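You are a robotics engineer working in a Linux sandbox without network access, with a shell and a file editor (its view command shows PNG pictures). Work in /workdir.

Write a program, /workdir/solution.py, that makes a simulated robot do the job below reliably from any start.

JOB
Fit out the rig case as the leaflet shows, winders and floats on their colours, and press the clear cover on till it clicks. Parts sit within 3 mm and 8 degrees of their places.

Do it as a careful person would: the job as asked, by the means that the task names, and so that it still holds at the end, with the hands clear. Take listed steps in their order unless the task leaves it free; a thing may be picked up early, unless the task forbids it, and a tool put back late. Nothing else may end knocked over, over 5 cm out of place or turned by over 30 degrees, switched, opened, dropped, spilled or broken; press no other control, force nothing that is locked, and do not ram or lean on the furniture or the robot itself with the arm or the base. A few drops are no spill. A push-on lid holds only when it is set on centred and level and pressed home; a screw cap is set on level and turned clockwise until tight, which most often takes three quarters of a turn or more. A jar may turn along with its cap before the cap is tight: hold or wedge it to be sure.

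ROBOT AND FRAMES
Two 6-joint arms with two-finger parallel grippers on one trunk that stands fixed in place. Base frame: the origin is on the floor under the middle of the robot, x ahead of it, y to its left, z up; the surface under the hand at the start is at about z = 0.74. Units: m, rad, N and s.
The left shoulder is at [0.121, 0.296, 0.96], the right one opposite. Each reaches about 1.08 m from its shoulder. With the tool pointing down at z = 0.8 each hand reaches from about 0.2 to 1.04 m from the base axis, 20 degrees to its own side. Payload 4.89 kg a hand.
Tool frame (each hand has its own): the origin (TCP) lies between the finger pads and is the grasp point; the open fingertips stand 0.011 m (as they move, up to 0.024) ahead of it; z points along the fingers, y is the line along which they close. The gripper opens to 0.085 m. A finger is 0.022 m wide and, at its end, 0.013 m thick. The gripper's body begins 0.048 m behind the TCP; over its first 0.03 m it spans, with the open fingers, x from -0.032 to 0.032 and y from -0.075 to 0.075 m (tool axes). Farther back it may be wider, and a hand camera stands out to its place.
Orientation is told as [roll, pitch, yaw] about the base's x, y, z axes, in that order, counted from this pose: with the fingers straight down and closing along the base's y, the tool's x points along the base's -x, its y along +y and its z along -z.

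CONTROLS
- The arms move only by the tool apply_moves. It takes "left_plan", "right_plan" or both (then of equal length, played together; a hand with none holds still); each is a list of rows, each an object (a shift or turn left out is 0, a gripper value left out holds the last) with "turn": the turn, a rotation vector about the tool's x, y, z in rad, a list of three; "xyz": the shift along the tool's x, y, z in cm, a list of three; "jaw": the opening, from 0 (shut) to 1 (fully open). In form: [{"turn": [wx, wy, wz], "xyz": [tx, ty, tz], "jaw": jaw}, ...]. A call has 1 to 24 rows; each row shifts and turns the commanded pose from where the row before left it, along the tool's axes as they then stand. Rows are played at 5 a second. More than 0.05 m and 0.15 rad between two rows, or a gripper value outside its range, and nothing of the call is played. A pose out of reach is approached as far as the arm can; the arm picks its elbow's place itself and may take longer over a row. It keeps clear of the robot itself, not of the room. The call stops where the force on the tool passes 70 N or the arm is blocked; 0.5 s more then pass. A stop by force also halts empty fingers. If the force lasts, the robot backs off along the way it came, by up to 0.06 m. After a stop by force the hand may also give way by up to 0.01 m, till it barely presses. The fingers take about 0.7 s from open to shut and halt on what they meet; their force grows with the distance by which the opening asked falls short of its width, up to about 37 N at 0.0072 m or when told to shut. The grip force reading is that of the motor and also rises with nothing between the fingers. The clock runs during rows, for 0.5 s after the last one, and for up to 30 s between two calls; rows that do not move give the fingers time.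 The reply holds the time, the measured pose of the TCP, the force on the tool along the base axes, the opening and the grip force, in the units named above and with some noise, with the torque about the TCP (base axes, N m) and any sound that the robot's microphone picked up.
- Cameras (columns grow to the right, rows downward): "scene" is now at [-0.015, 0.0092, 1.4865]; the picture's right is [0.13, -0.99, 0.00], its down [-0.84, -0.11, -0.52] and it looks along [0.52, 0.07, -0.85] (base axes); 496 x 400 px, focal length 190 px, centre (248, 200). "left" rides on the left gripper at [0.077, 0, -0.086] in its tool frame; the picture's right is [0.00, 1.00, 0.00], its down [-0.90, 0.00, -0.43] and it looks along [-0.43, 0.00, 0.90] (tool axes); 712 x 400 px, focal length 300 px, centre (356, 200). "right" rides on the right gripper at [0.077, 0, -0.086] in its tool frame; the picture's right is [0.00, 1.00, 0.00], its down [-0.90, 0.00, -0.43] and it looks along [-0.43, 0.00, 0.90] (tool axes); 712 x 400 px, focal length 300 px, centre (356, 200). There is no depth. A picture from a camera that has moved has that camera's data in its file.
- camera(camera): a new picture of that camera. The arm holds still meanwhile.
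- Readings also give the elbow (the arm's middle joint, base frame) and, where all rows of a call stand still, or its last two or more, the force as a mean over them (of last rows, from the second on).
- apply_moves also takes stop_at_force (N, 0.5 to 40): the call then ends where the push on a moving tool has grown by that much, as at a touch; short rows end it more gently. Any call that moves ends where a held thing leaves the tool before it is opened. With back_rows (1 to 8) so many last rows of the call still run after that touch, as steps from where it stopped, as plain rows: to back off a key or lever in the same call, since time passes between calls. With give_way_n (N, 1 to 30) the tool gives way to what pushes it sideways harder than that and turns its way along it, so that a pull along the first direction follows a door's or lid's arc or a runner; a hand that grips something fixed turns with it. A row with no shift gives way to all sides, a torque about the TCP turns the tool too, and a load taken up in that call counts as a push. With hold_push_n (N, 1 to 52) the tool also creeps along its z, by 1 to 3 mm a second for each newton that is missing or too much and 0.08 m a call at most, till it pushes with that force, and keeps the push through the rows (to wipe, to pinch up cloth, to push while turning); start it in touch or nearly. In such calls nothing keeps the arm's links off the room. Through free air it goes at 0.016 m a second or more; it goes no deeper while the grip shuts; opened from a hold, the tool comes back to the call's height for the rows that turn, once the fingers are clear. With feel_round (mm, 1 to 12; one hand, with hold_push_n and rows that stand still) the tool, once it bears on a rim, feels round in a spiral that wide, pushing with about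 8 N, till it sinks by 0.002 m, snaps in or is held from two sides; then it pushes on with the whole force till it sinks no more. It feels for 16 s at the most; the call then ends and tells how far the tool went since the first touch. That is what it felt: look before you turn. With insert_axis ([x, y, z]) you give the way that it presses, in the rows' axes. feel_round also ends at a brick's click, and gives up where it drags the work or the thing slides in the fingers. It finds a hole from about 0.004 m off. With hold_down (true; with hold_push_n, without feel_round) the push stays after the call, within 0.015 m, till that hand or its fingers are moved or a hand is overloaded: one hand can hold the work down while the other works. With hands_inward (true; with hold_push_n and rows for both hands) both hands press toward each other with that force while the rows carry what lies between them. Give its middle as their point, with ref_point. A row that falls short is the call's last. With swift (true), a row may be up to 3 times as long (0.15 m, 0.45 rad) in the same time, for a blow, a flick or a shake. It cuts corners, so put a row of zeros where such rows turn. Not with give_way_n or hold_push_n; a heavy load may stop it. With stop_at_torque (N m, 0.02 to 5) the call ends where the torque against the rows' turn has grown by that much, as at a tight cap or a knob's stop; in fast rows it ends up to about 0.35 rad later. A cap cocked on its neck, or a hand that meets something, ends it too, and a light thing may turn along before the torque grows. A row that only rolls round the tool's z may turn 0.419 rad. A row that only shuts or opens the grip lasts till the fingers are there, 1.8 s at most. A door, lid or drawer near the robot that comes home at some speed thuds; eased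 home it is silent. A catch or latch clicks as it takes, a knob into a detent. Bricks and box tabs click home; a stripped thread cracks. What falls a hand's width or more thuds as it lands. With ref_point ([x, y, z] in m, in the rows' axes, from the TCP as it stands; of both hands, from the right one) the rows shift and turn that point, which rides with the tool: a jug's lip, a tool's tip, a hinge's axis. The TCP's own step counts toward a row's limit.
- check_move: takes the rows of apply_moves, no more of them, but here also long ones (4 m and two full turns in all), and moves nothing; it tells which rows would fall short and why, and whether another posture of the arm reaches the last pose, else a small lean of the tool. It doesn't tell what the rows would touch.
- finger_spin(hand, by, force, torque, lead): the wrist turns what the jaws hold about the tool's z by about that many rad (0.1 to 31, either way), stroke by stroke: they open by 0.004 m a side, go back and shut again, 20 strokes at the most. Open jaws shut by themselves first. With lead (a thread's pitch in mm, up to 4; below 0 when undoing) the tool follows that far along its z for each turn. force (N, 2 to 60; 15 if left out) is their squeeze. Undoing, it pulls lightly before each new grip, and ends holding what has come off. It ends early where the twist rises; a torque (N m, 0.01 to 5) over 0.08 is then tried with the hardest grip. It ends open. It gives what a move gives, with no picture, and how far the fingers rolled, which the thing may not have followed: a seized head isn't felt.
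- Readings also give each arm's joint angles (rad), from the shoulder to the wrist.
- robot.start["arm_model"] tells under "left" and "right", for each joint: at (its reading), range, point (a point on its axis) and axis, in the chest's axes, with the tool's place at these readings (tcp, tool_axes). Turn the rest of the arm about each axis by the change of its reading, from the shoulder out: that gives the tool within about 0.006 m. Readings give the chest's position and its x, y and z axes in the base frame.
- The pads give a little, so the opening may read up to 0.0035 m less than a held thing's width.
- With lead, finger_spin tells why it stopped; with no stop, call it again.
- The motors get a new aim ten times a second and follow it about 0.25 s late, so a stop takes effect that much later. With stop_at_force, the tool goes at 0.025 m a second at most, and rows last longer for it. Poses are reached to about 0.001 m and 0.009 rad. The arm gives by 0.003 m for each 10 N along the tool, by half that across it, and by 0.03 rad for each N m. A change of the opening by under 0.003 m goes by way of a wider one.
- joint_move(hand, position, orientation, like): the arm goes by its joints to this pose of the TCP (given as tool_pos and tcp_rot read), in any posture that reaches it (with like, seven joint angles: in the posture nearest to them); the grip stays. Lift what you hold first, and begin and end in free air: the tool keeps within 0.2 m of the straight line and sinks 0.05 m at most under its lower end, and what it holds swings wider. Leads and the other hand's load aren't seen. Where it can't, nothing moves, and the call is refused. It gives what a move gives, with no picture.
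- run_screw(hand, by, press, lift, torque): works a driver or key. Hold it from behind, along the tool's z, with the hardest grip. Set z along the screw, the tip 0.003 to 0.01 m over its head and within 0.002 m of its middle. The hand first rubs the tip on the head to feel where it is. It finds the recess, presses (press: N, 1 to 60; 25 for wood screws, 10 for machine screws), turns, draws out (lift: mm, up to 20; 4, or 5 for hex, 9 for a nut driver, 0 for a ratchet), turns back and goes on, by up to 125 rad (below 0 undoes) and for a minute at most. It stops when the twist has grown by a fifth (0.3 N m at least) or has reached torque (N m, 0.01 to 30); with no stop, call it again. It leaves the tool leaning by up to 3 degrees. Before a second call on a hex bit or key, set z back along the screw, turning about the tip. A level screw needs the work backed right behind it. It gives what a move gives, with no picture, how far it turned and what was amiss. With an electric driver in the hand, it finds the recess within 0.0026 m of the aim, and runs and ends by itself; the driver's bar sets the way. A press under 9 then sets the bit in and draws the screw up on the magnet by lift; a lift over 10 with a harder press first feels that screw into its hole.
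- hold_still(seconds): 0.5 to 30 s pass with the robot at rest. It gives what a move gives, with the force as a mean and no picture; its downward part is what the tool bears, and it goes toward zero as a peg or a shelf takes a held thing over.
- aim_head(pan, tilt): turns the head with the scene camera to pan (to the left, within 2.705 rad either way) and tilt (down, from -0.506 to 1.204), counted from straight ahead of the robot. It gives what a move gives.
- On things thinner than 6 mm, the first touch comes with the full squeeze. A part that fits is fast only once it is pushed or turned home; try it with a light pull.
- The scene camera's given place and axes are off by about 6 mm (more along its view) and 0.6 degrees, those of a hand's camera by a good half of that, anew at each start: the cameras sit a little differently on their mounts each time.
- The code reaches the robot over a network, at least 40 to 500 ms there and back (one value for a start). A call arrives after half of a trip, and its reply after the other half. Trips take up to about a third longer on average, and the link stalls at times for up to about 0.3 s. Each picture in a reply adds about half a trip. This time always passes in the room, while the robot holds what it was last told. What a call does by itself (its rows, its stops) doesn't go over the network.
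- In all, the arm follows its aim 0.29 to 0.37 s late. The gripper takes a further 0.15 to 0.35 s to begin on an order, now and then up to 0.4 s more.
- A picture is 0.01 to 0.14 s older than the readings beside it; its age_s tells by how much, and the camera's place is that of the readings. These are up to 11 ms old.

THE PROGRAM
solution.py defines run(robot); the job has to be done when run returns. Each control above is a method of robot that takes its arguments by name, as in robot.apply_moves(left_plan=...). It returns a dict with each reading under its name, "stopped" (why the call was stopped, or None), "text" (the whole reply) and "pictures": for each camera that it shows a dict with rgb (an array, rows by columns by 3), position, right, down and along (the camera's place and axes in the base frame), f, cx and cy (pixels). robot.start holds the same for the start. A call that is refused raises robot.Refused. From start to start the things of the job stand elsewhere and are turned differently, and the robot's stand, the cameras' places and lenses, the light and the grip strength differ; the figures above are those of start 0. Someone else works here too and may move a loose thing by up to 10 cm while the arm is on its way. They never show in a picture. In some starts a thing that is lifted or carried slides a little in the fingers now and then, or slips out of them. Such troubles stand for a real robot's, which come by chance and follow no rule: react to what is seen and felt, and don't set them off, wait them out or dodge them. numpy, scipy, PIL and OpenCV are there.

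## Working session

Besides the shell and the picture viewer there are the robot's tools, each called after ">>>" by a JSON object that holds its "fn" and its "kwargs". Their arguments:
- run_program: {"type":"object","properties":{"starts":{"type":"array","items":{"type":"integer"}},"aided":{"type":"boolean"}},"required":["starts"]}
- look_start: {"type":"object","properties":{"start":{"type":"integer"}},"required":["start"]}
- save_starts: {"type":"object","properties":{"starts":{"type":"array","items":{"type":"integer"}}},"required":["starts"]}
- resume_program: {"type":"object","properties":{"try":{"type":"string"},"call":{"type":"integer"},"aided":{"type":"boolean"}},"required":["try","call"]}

Start 0 reads:
time: 0.0
left_tool_pos: [0.4888, 0.4817, 1.0597]
left_tcp_rot: [0.0, 0.0, 0.0]
left_force: [-0.2, -0.6, -0.2]
left_torque: [0.02, -0.03, 0.01]
left_gripper_width: 0.0854
left_gripper_force: 0.1
left_joint angles: [-0.457, -0.171, 0.0, 1.939, 1.768, 1.571, -0.457]
left_elbow: [-0.0031, 0.3826, 1.3799]
right_tool_pos: [0.5589, -0.0444, 1.0847]
right_tcp_rot: [0.0, 0.0, 0.0]
right_force: [0.7, -0.4, 0.0]
right_torque: [0.0, 0.02, 0.04]
right_gripper_width: 0.0852
right_gripper_force: 0.0
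right_joint angles: [0.429, 0.286, 0.0, 1.389, 1.677, 1.571, 0.429]
right_elbow: [0.1652, -0.3673, 1.369]
chest position: [0.0, 0.0001, 0.9602]
chest axes: [[1.0, 0.0, 0.0], [0.0, 1.0, 0.0], [0.0, 0.0, 1.0]]
head pan, tilt: [0.129, 1.019]
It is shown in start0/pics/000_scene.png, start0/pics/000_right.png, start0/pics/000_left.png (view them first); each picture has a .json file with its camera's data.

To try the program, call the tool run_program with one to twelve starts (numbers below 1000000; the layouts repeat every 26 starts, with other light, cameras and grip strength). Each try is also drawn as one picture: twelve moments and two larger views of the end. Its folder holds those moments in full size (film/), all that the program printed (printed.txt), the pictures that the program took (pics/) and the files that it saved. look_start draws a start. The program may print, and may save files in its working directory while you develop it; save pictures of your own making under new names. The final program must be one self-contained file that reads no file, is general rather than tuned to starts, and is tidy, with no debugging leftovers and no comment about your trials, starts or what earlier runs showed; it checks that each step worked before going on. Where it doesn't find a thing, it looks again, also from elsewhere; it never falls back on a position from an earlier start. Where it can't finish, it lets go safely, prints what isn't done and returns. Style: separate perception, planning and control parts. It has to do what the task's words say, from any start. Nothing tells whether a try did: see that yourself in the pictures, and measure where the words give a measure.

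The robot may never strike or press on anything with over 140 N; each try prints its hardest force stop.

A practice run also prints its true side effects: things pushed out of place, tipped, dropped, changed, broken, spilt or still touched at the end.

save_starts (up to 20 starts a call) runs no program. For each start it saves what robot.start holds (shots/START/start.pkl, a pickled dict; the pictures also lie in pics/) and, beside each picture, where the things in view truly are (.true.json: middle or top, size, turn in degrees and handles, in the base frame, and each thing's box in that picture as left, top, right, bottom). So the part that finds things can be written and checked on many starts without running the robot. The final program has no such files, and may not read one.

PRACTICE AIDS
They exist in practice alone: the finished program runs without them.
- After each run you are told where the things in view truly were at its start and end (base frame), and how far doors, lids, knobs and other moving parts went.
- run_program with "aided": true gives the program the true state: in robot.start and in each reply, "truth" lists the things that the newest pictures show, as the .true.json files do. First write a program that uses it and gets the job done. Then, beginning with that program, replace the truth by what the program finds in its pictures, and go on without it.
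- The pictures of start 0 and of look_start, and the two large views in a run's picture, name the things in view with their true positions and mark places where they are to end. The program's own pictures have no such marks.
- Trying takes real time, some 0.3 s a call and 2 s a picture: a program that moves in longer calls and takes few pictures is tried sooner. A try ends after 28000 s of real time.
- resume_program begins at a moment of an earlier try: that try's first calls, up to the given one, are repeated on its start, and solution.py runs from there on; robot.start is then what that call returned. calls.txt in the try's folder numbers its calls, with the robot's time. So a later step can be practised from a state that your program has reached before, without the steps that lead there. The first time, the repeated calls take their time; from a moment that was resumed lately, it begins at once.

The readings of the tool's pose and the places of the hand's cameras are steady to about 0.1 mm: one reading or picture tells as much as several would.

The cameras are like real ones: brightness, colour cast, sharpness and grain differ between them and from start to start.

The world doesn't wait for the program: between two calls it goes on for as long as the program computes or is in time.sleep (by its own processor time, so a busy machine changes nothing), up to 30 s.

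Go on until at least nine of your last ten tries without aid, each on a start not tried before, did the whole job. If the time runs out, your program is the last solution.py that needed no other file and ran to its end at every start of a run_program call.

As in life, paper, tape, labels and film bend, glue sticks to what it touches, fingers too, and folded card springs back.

```bash
cd /workdir; ls -laR . | head -50; cat start0/pics/*.json; nproc; python3 -c "import numpy, scipy, cv2, PIL; print(numpy.__version__, scipy.__version__, cv2.__version__, PIL.__version__)"; python3 --version; pip list 2>/dev/null
```

```text
.:
total 16
drwxr-xr-x  4 agent agent 4096 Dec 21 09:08 .
drwxr-xr-x 22 root  root  4096 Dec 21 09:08 ..
drwxr-xr-x  2 agent agent 4096 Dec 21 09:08 pics
drwxr-xr-x  3 agent agent 4096 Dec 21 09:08 start0

./pics:
total 8
drwxr-xr-x 2 agent agent 4096 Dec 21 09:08 .
drwxr-xr-x 4 agent agent 4096 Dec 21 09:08 ..

./start0:
total 12
drwxr-xr-x 3 agent agent 4096 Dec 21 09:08 .
drwxr-xr-x 4 agent agent 4096 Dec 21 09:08 ..
drwxr-xr-x 2 agent agent 4096 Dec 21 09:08 pics

./start0/pics:
total 992
drwxr-xr-x 2 agent agent   4096 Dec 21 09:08 .
drwxr-xr-x 3 agent agent   4096 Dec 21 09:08 ..
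-rw-r--r-- 1 agent agent    193 Jan  1  1970 000_left.json
-rw-r--r-- 1 agent agent 338786 Jan  1  1970 000_left.png
-rw-r--r-- 1 agent agent    197 Jan  1  1970 000_right.json
-rw-r--r-- 1 agent agent 357194 Jan  1  1970 000_right.png
-rw-r--r-- 1 agent agent    198 Jan  1  1970 000_scene.json
-rw-r--r-- 1 agent agent 293882 Jan  1  1970 000_scene.png
{"position": [0.4123, 0.481, 1.1458], "right": [-0.001, 1.0, 0.0002], "down": [0.9027, 0.0009, 0.4303], "along": [0.4303, 0.0007, -0.9027], "f": 299.8, "cx": 356.0, "cy": 200.0, "age_s": 0.047}{"position": [0.4814, -0.0449, 1.1705], "right": [-0.0014, 1.0, -0.0001], "down": [0.9024, 0.0013, 0.4309], "along": [0.4309, 0.0006, -0.9024], "f": 299.8, "cx": 356.0, "cy": 200.0, "age_s": 0.036}{"position": [-0.015, 0.0092, 1.4865], "right": [0.1289, -0.9917, 0.0], "down": [-0.8447, -0.1098, -0.5239], "along": [0.5195, 0.0675, -0.8518], "f": 189.9, "cx": 248.0, "cy": 200.0, "age_s": 0.043}2
2.3.5 1.16.1 4.12.0 12.3.0
Python 3.13.15
```

View /workdir/start0/pics/000_scene.png

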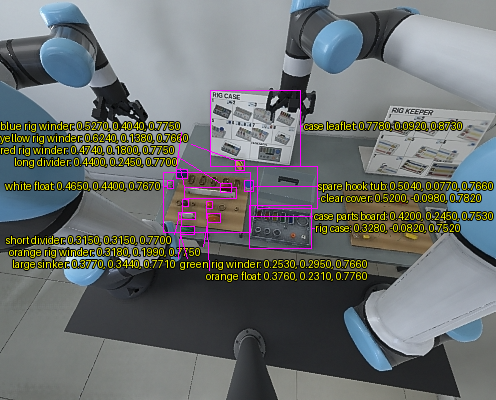

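View /workdir/start0/pics/000_right.png

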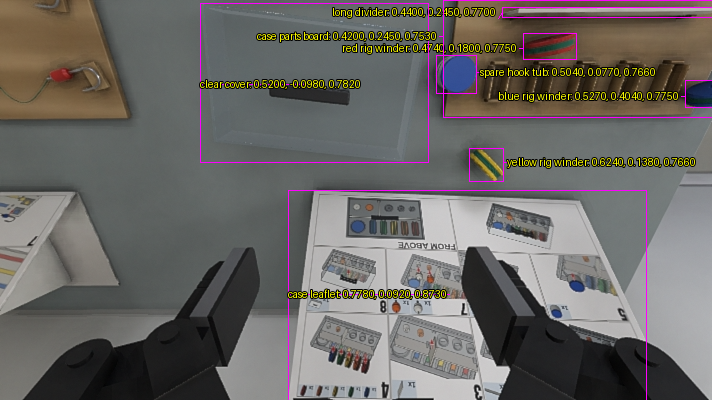

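View /workdir/start0/pics/000_left.png

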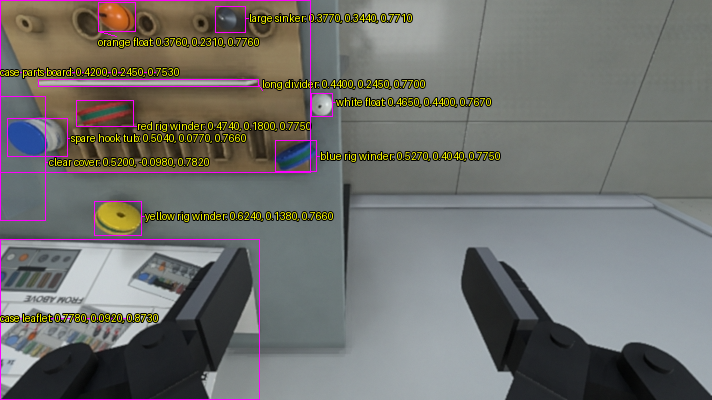

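>>> {"fn": "save_starts", "kwargs": {"starts": [0,1,2,3,4,5,6,7,8,9,10,11,12]}}

```text
shots/0: start.pkl, pics/000_scene.true.json, pics/000_right.true.json, pics/000_left.true.json
shots/1: start.pkl, pics/000_scene.true.json, pics/000_right.true.json, pics/000_left.true.json
shots/2: start.pkl, pics/000_scene.true.json, pics/000_right.true.json, pics/000_left.true.json
shots/3: start.pkl, pics/000_scene.true.json, pics/000_right.true.json, pics/000_left.true.json
shots/4: start.pkl, pics/000_scene.true.json, pics/000_right.true.json, pics/000_left.true.json
shots/5: start.pkl, pics/000_scene.true.json, pics/000_right.true.json, pics/000_left.true.json
shots/6: start.pkl, pics/000_scene.true.json, pics/000_right.true.json, pics/000_left.true.json
shots/7: start.pkl, pics/000_scene.true.json, pics/000_right.true.json, pics/000_left.true.json
shots/8: start.pkl, pics/000_scene.true.json, pics/000_right.true.json, pics/000_left.true.json
shots/9: start.pkl, pics/000_scene.true.json, pics/000_right.true.json, pics/000_left.true.json
shots/10: start.pkl, pics/000_scene.true.json, pics/000_right.true.json, pics/000_left.true.json
shots/11: start.pkl, pics/000_scene.true.json, pics/000_right.true.json, pics/000_left.true.json
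shots/12: start.pkl, pics/000_scene.true.json, pics/000_right.true.json, pics/000_left.true.json
```

>>> {"fn": "look_start", "kwargs": {"start": 1}}

```text
time: 0.0
left_tool_pos: [0.6454, 0.2568, 0.99]
left_tcp_rot: [0.0, 0.0, 0.0]
left_force: [1.1, 0.5, 0.1]
left_torque: [0.02, 0.0, -0.02]
left_gripper_width: 0.0849
left_gripper_force: 0.1
left_joint angles: [0.049, 0.297, 0.0, 1.623, 1.92, 1.571, 0.049]
left_elbow: [0.1834, 0.4078, 1.3663]
right_tool_pos: [0.6718, -0.2691, 1.0317]
right_tcp_rot: [0.0, 0.0, 0.0]
right_force: [-0.3, 0.6, 0.3]
right_torque: [0.01, 0.0, -0.01]
right_gripper_width: 0.0852
right_gripper_force: 0.1
right_joint angles: [0.028, 0.321, 0.0, 1.48, 1.801, 1.571, 0.028]
right_elbow: [0.1947, -0.4093, 1.3607]
chest position: [-0.0002, -0.0002, 0.96]
chest axes: [[1.0, 0.0, 0.0], [0.0, 1.0, 0.0], [0.0, 0.0, 1.0]]
head pan, tilt: [0.281, 0.869]
pictures: runs/002_start1/pics/000_scene.png, runs/002_start1/pics/000_right.png, runs/002_start1/pics/000_left.png
```

```bash
cd /workdir; ls shots/0 shots/0/pics runs/*; cat shots/0/pics/000_scene.true.json; echo; python3 -c "
import pickle
d=pickle.load(open('shots/0/start.pkl','rb'))
for k,v in d.items():
    if k=='pictures':
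        for c,p in v.items(): print(c,{a:(b if a!='rgb' else b.shape) for a,b in p.items()})
    else: print(k,':',v)
"
```

```text
runs/002_start1:
pics

shots/0:
pics
start.pkl

shots/0/pics:
000_left.json
000_left.png
000_left.true.json
000_right.json
000_right.png
000_right.true.json
000_scene.json
000_scene.png
000_scene.true.json
{"time_s": 0.0, "things": [{"name": "rig case", "centre": [0.328, -0.082, 0.752], "size": [0.247, 0.151, 0.024], "yaw": -92.0, "tilt": 0, "foot_top_z": [0.74, 0.764], "box": [249, 205, 311, 248]}, {"name": "long divider", "centre": [0.44, 0.245, 0.77], "size": [0.231, 0.004, 0.042], "yaw": -90.0, "tilt": 0, "foot_top_z": [0.749, 0.791], "box": [184, 187, 236, 198]}, {"name": "short divider", "centre": [0.315, 0.315, 0.77], "size": [0.065, 0.004, 0.042], "yaw": -90.0, "tilt": 0, "foot_top_z": [0.749, 0.791], "box": [178, 212, 195, 219]}, {"name": "red rig winder", "centre": [0.474, 0.18, 0.775], "size": [0.016, 0.052, 0.052], "yaw": -166.0, "tilt": 0, "foot_top_z": [0.749, 0.801], "box": [220, 183, 231, 192]}, {"name": "orange rig winder", "centre": [0.318, 0.199, 0.775], "size": [0.016, 0.052, 0.052], "yaw": -172.0, "tilt": 0, "foot_top_z": [0.749, 0.801], "box": [207, 213, 220, 222]}, {"name": "yellow rig winder", "centre": [0.624, 0.138, 0.766], "size": [0.016, 0.052, 0.052], "yaw": 136.0, "tilt": 0, "foot_top_z": [0.74, 0.792], "box": [235, 160, 244, 170]}, {"name": "green rig winder", "centre": [0.253, 0.295, 0.766], "size": [0.016, 0.052, 0.052], "yaw": -179.0, "tilt": 0, "foot_top_z": [0.74, 0.792], "box": [180, 226, 194, 234]}, {"name": "blue rig winder", "centre": [0.527, 0.404, 0.775], "size": [0.016, 0.052, 0.052], "yaw": 24.0, "tilt": 0, "foot_top_z": [0.749, 0.801], "box": [176, 169, 187, 178]}, {"name": "spare hook tub", "centre":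 [0.504, 0.077, 0.766], "size": [0.042, 0.042, 0.034], "yaw": 20.0, "tilt": 0, "foot_top_z": [0.749, 0.783], "box": [244, 180, 253, 191]}, {"name": "large sinker", "centre": [0.377, 0.344, 0.771], "size": [0.022, 0.022, 0.044], "yaw": 43.0, "tilt": 0, "foot_top_z": [0.749, 0.793], "box": [182, 199, 188, 206]}, {"name": "orange float", "centre": [0.376, 0.231, 0.776], "size": [0.025, 0.025, 0.054], "yaw": 179.0, "tilt": 0, "foot_top_z": [0.749, 0.803], "box": [206, 201, 212, 208]}, {"name": "white float", "centre": [0.465, 0.44, 0.767], "size": [0.025, 0.025, 0.054], "yaw": 144.0, "tilt": 0, "foot_top_z": [0.74, 0.794], "box": [167, 180, 173, 188]}, {"name": "clear cover", "centre": [0.52, -0.098, 0.782], "size": [0.247, 0.151, 0.084], "yaw": -97.0, "tilt": 0, "foot_top_z": [0.74, 0.824], "box": [257, 166, 317, 208]}, {"name": "case leaflet", "centre": [0.778, 0.092, 0.873], "size": [0.42, 0.193, 0.265], "yaw": -93.0, "tilt": 0, "foot_top_z": [0.74, 1.005], "box": [210, 90, 300, 166]}, {"name": "case parts board", "centre": [0.42, 0.245, 0.753], "size": [0.34, 0.28, 0.027], "yaw": -90.0, "tilt": 0, "foot_top_z": [0.74, 0.767], "box": [163, 172, 250, 232]}]}
stopped : None
text : time: 0.0
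left_tool_pos: [0.4888, 0.4817, 1.0597]
left_tcp_rot: [0.0, 0.0, 0.0]
left_force: [-0.2, -0.6, -0.2]
left_torque: [0.02, -0.03, 0.01]
left_gripper_width: 0.0854
left_gripper_force: 0.1
left_joint angles: [-0.457, -0.171, 0.0, 1.939, 1.768, 1.571, -0.457]
left_elbow: [-0.0031, 0.3826, 1.3799]
right_tool_pos: [0.5589, -0.0444, 1.0847]
right_tcp_rot: [0.0, 0.0, 0.0]
right_force: [0.7, -0.4, 0.0]
right_torque: [0.0, 0.02, 0.04]
right_gripper_width: 0.0852
right_gripper_force: 0.0
right_joint angles: [0.429, 0.286, 0.0, 1.389, 1.677, 1.571, 0.429]
right_elbow: [0.1652, -0.3673, 1.369]
chest position: [0.0, 0.0001, 0.9602]
chest axes: [[1.0, 0.0, 0.0], [0.0, 1.0, 0.0], [0.0, 0.0, 1.0]]
head pan, tilt: [0.129, 1.019]
time : 0.0
left_tool_pos : [0.4888, 0.4817, 1.0597]
left_tcp_rot : [0.0, 0.0, 0.0]
left_force : [-0.2, -0.6, -0.2]
left_torque : [0.02, -0.03, 0.01]
left_gripper_width : 0.0854
left_gripper_force : 0.1
left_joint angles : [-0.457, -0.171, 0.0, 1.939, 1.768, 1.571, -0.457]
left_elbow : [-0.0031, 0.3826, 1.3799]
right_tool_pos : [0.5589, -0.0444, 1.0847]
right_tcp_rot : [0.0, 0.0, 0.0]
right_force : [0.7, -0.4, 0.0]
right_torque : [0.0, 0.02, 0.04]
right_gripper_width : 0.0852
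right_gripper_force : 0.0
right_joint angles : [0.429, 0.286, 0.0, 1.389, 1.677, 1.571, 0.429]
right_elbow : [0.1652, -0.3673, 1.369]
chest position : [0.0, 0.0001, 0.9602]
chest axes : [[1.0, 0.0, 0.0], [0.0, 1.0, 0.0], [0.0, 0.0, 1.0]]
head pan, tilt : [0.129, 1.019]
scene {'position': array([-0.015 ,  0.0092,  1.4865]), 'right': array([ 0.1289, -0.9917,  0.    ]), 'down': array([-0.8447, -0.1098, -0.5239]), 'along': array([ 0.5195,  0.0675, -0.8518]), 'f': 189.9, 'cx': 248.0, 'cy': 200.0, 'age_s': 0.043, 'rgb': (400, 496, 3)}
right {'position': array([ 0.4814, -0.0449,  1.1705]), 'right': array([-1.4e-03,  1.0e+00, -1.0e-04]), 'down': array([0.9024, 0.0013, 0.4309]), 'along': array([ 4.309e-01,  6.000e-04, -9.024e-01]), 'f': 299.8, 'cx': 356.0, 'cy': 200.0, 'age_s': 0.036, 'rgb': (400, 712, 3)}
left {'position': array([0.4123, 0.481 , 1.1458]), 'right': array([-1.e-03,  1.e+00,  2.e-04]), 'down': array([9.027e-01, 9.000e-04, 4.303e-01]), 'along': array([ 4.303e-01,  7.000e-04, -9.027e-01]), 'f': 299.8, 'cx': 356.0, 'cy': 200.0, 'age_s': 0.047, 'rgb': (400, 712, 3)}
arm_model : {'left': {'at': [-0.45728, -0.17087, 0.0, 1.93958, 1.76854, 1.5708, -0.4571], 'range': [[-2.96706, 2.96706], [-1.65806, 1.95477], [0.0, 0.0], [0.03491, 2.86234], [-1.15192, 4.76475], [-2.96706, 2.96706], [-3.05433, 3.05433]], 'point': [[0.06, 0.42, 0.0], [0.1209, 0.2962, 0.0], [0.1209, 0.2962, 0.0], [-0.0018, 0.3818, 0.4188], [0.3431, 0.5515, 0.3418], [0.3992, 0.4375, 0.3418], [0.4889, 0.4817, 0.2418]], 'axis': [[0.0, 0.0, -1.0], [-0.4414, 0.8973, 0.0], [0.0, 0.0, 0.0], [-0.4414, 0.8973, 0.0], [0.4414, -0.8973, 0.0], [0.8973, 0.4414, 0.0], [0.0, 0.0, 1.0]], 'slides': [False, False, False, False, False, False, False], 'tcp': [0.4889, 0.4817, 0.0997], 'tool_axes': [[-1.0, 0.0, 0.0], [0.0, 1.0, 0.0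], [0.0, 0.0, -1.0]]}, 'right': {'at': [0.42918, 0.28606, 0.0, 1.38998, 1.67674, 1.57097, 0.429], 'range': [[-2.96706, 2.96706], [-1.65806, 1.95477], [0.0, 0.0], [0.03491, 2.86234], [-1.15192, 4.76475], [-2.96706, 2.96706], [-3.05433, 3.05433]], 'point': [[0.06, -0.42, 0.0], [0.0026, -0.2945, 0.0], [0.0026, -0.2945, 0.0], [0.1661, -0.3637, 0.4077], [0.5206, -0.2015, 0.3666], [0.4678, -0.086, 0.3666], [0.5588, -0.0444, 0.2666]], 'axis': [[0.0, 0.0, 1.0], [-0.4161, 0.9093, 0.0], [0.0, 0.0, 0.0], [-0.4161, 0.9093, 0.0], [0.4161, -0.9093, 0.0], [-0.9093, -0.4161, -0.0007], [0.0007, 0.0001, -1.0]], 'slides': [False, False, False, False, False, False, False], 'tcp': [0.5589, -0.0444, 0.1246], 'tool_axes': [[-1.0, -0.0002, -0.0007], [-0.0002, 1.0, 0.0001], [0.0007, 0.0001, -1.0]]}}
```

View /workdir/runs/002_start1/pics/000_scene.png

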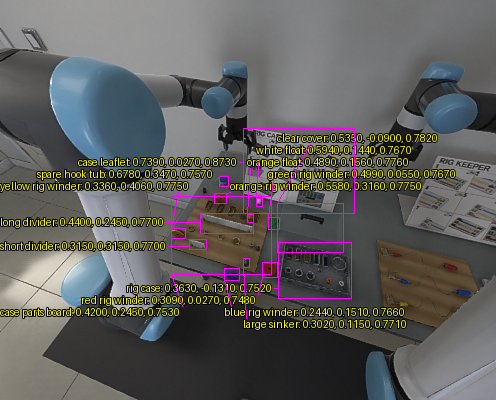

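View /workdir/runs/002_start1/pics/000_left.png

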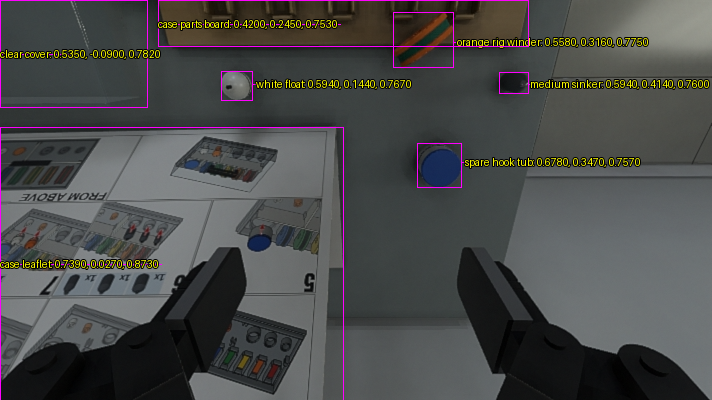

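View /workdir/runs/002_start1/pics/000_right.png

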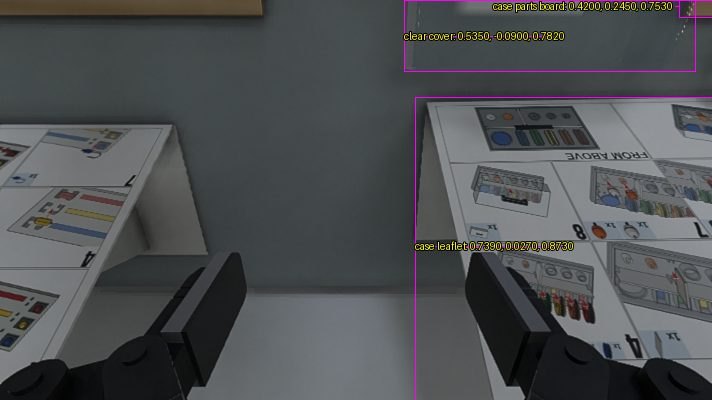

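>>> {"fn": "save_starts", "kwargs": {"starts": [13,14,15,16,17,18,19,20,21,22,23,24,25]}}

```text
shots/13: start.pkl, pics/000_scene.true.json, pics/000_right.true.json, pics/000_left.true.json
shots/14: start.pkl, pics/000_scene.true.json, pics/000_right.true.json, pics/000_left.true.json
shots/15: start.pkl, pics/000_scene.true.json, pics/000_right.true.json, pics/000_left.true.json
shots/16: start.pkl, pics/000_scene.true.json, pics/000_right.true.json, pics/000_left.true.json
shots/17: start.pkl, pics/000_scene.true.json, pics/000_right.true.json, pics/000_left.true.json
shots/18: start.pkl, pics/000_scene.true.json, pics/000_right.true.json, pics/000_left.true.json
shots/19: start.pkl, pics/000_scene.true.json, pics/000_right.true.json, pics/000_left.true.json
shots/20: start.pkl, pics/000_scene.true.json, pics/000_right.true.json, pics/000_left.true.json
shots/21: start.pkl, pics/000_scene.true.json, pics/000_right.true.json, pics/000_left.true.json
shots/22: start.pkl, pics/000_scene.true.json, pics/000_right.true.json, pics/000_left.true.json
shots/23: start.pkl, pics/000_scene.true.json, pics/000_right.true.json, pics/000_left.true.json
shots/24: start.pkl, pics/000_scene.true.json, pics/000_right.true.json, pics/000_left.true.json
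shots/25: start.pkl, pics/000_scene.true.json, pics/000_right.true.json, pics/000_left.true.json
```

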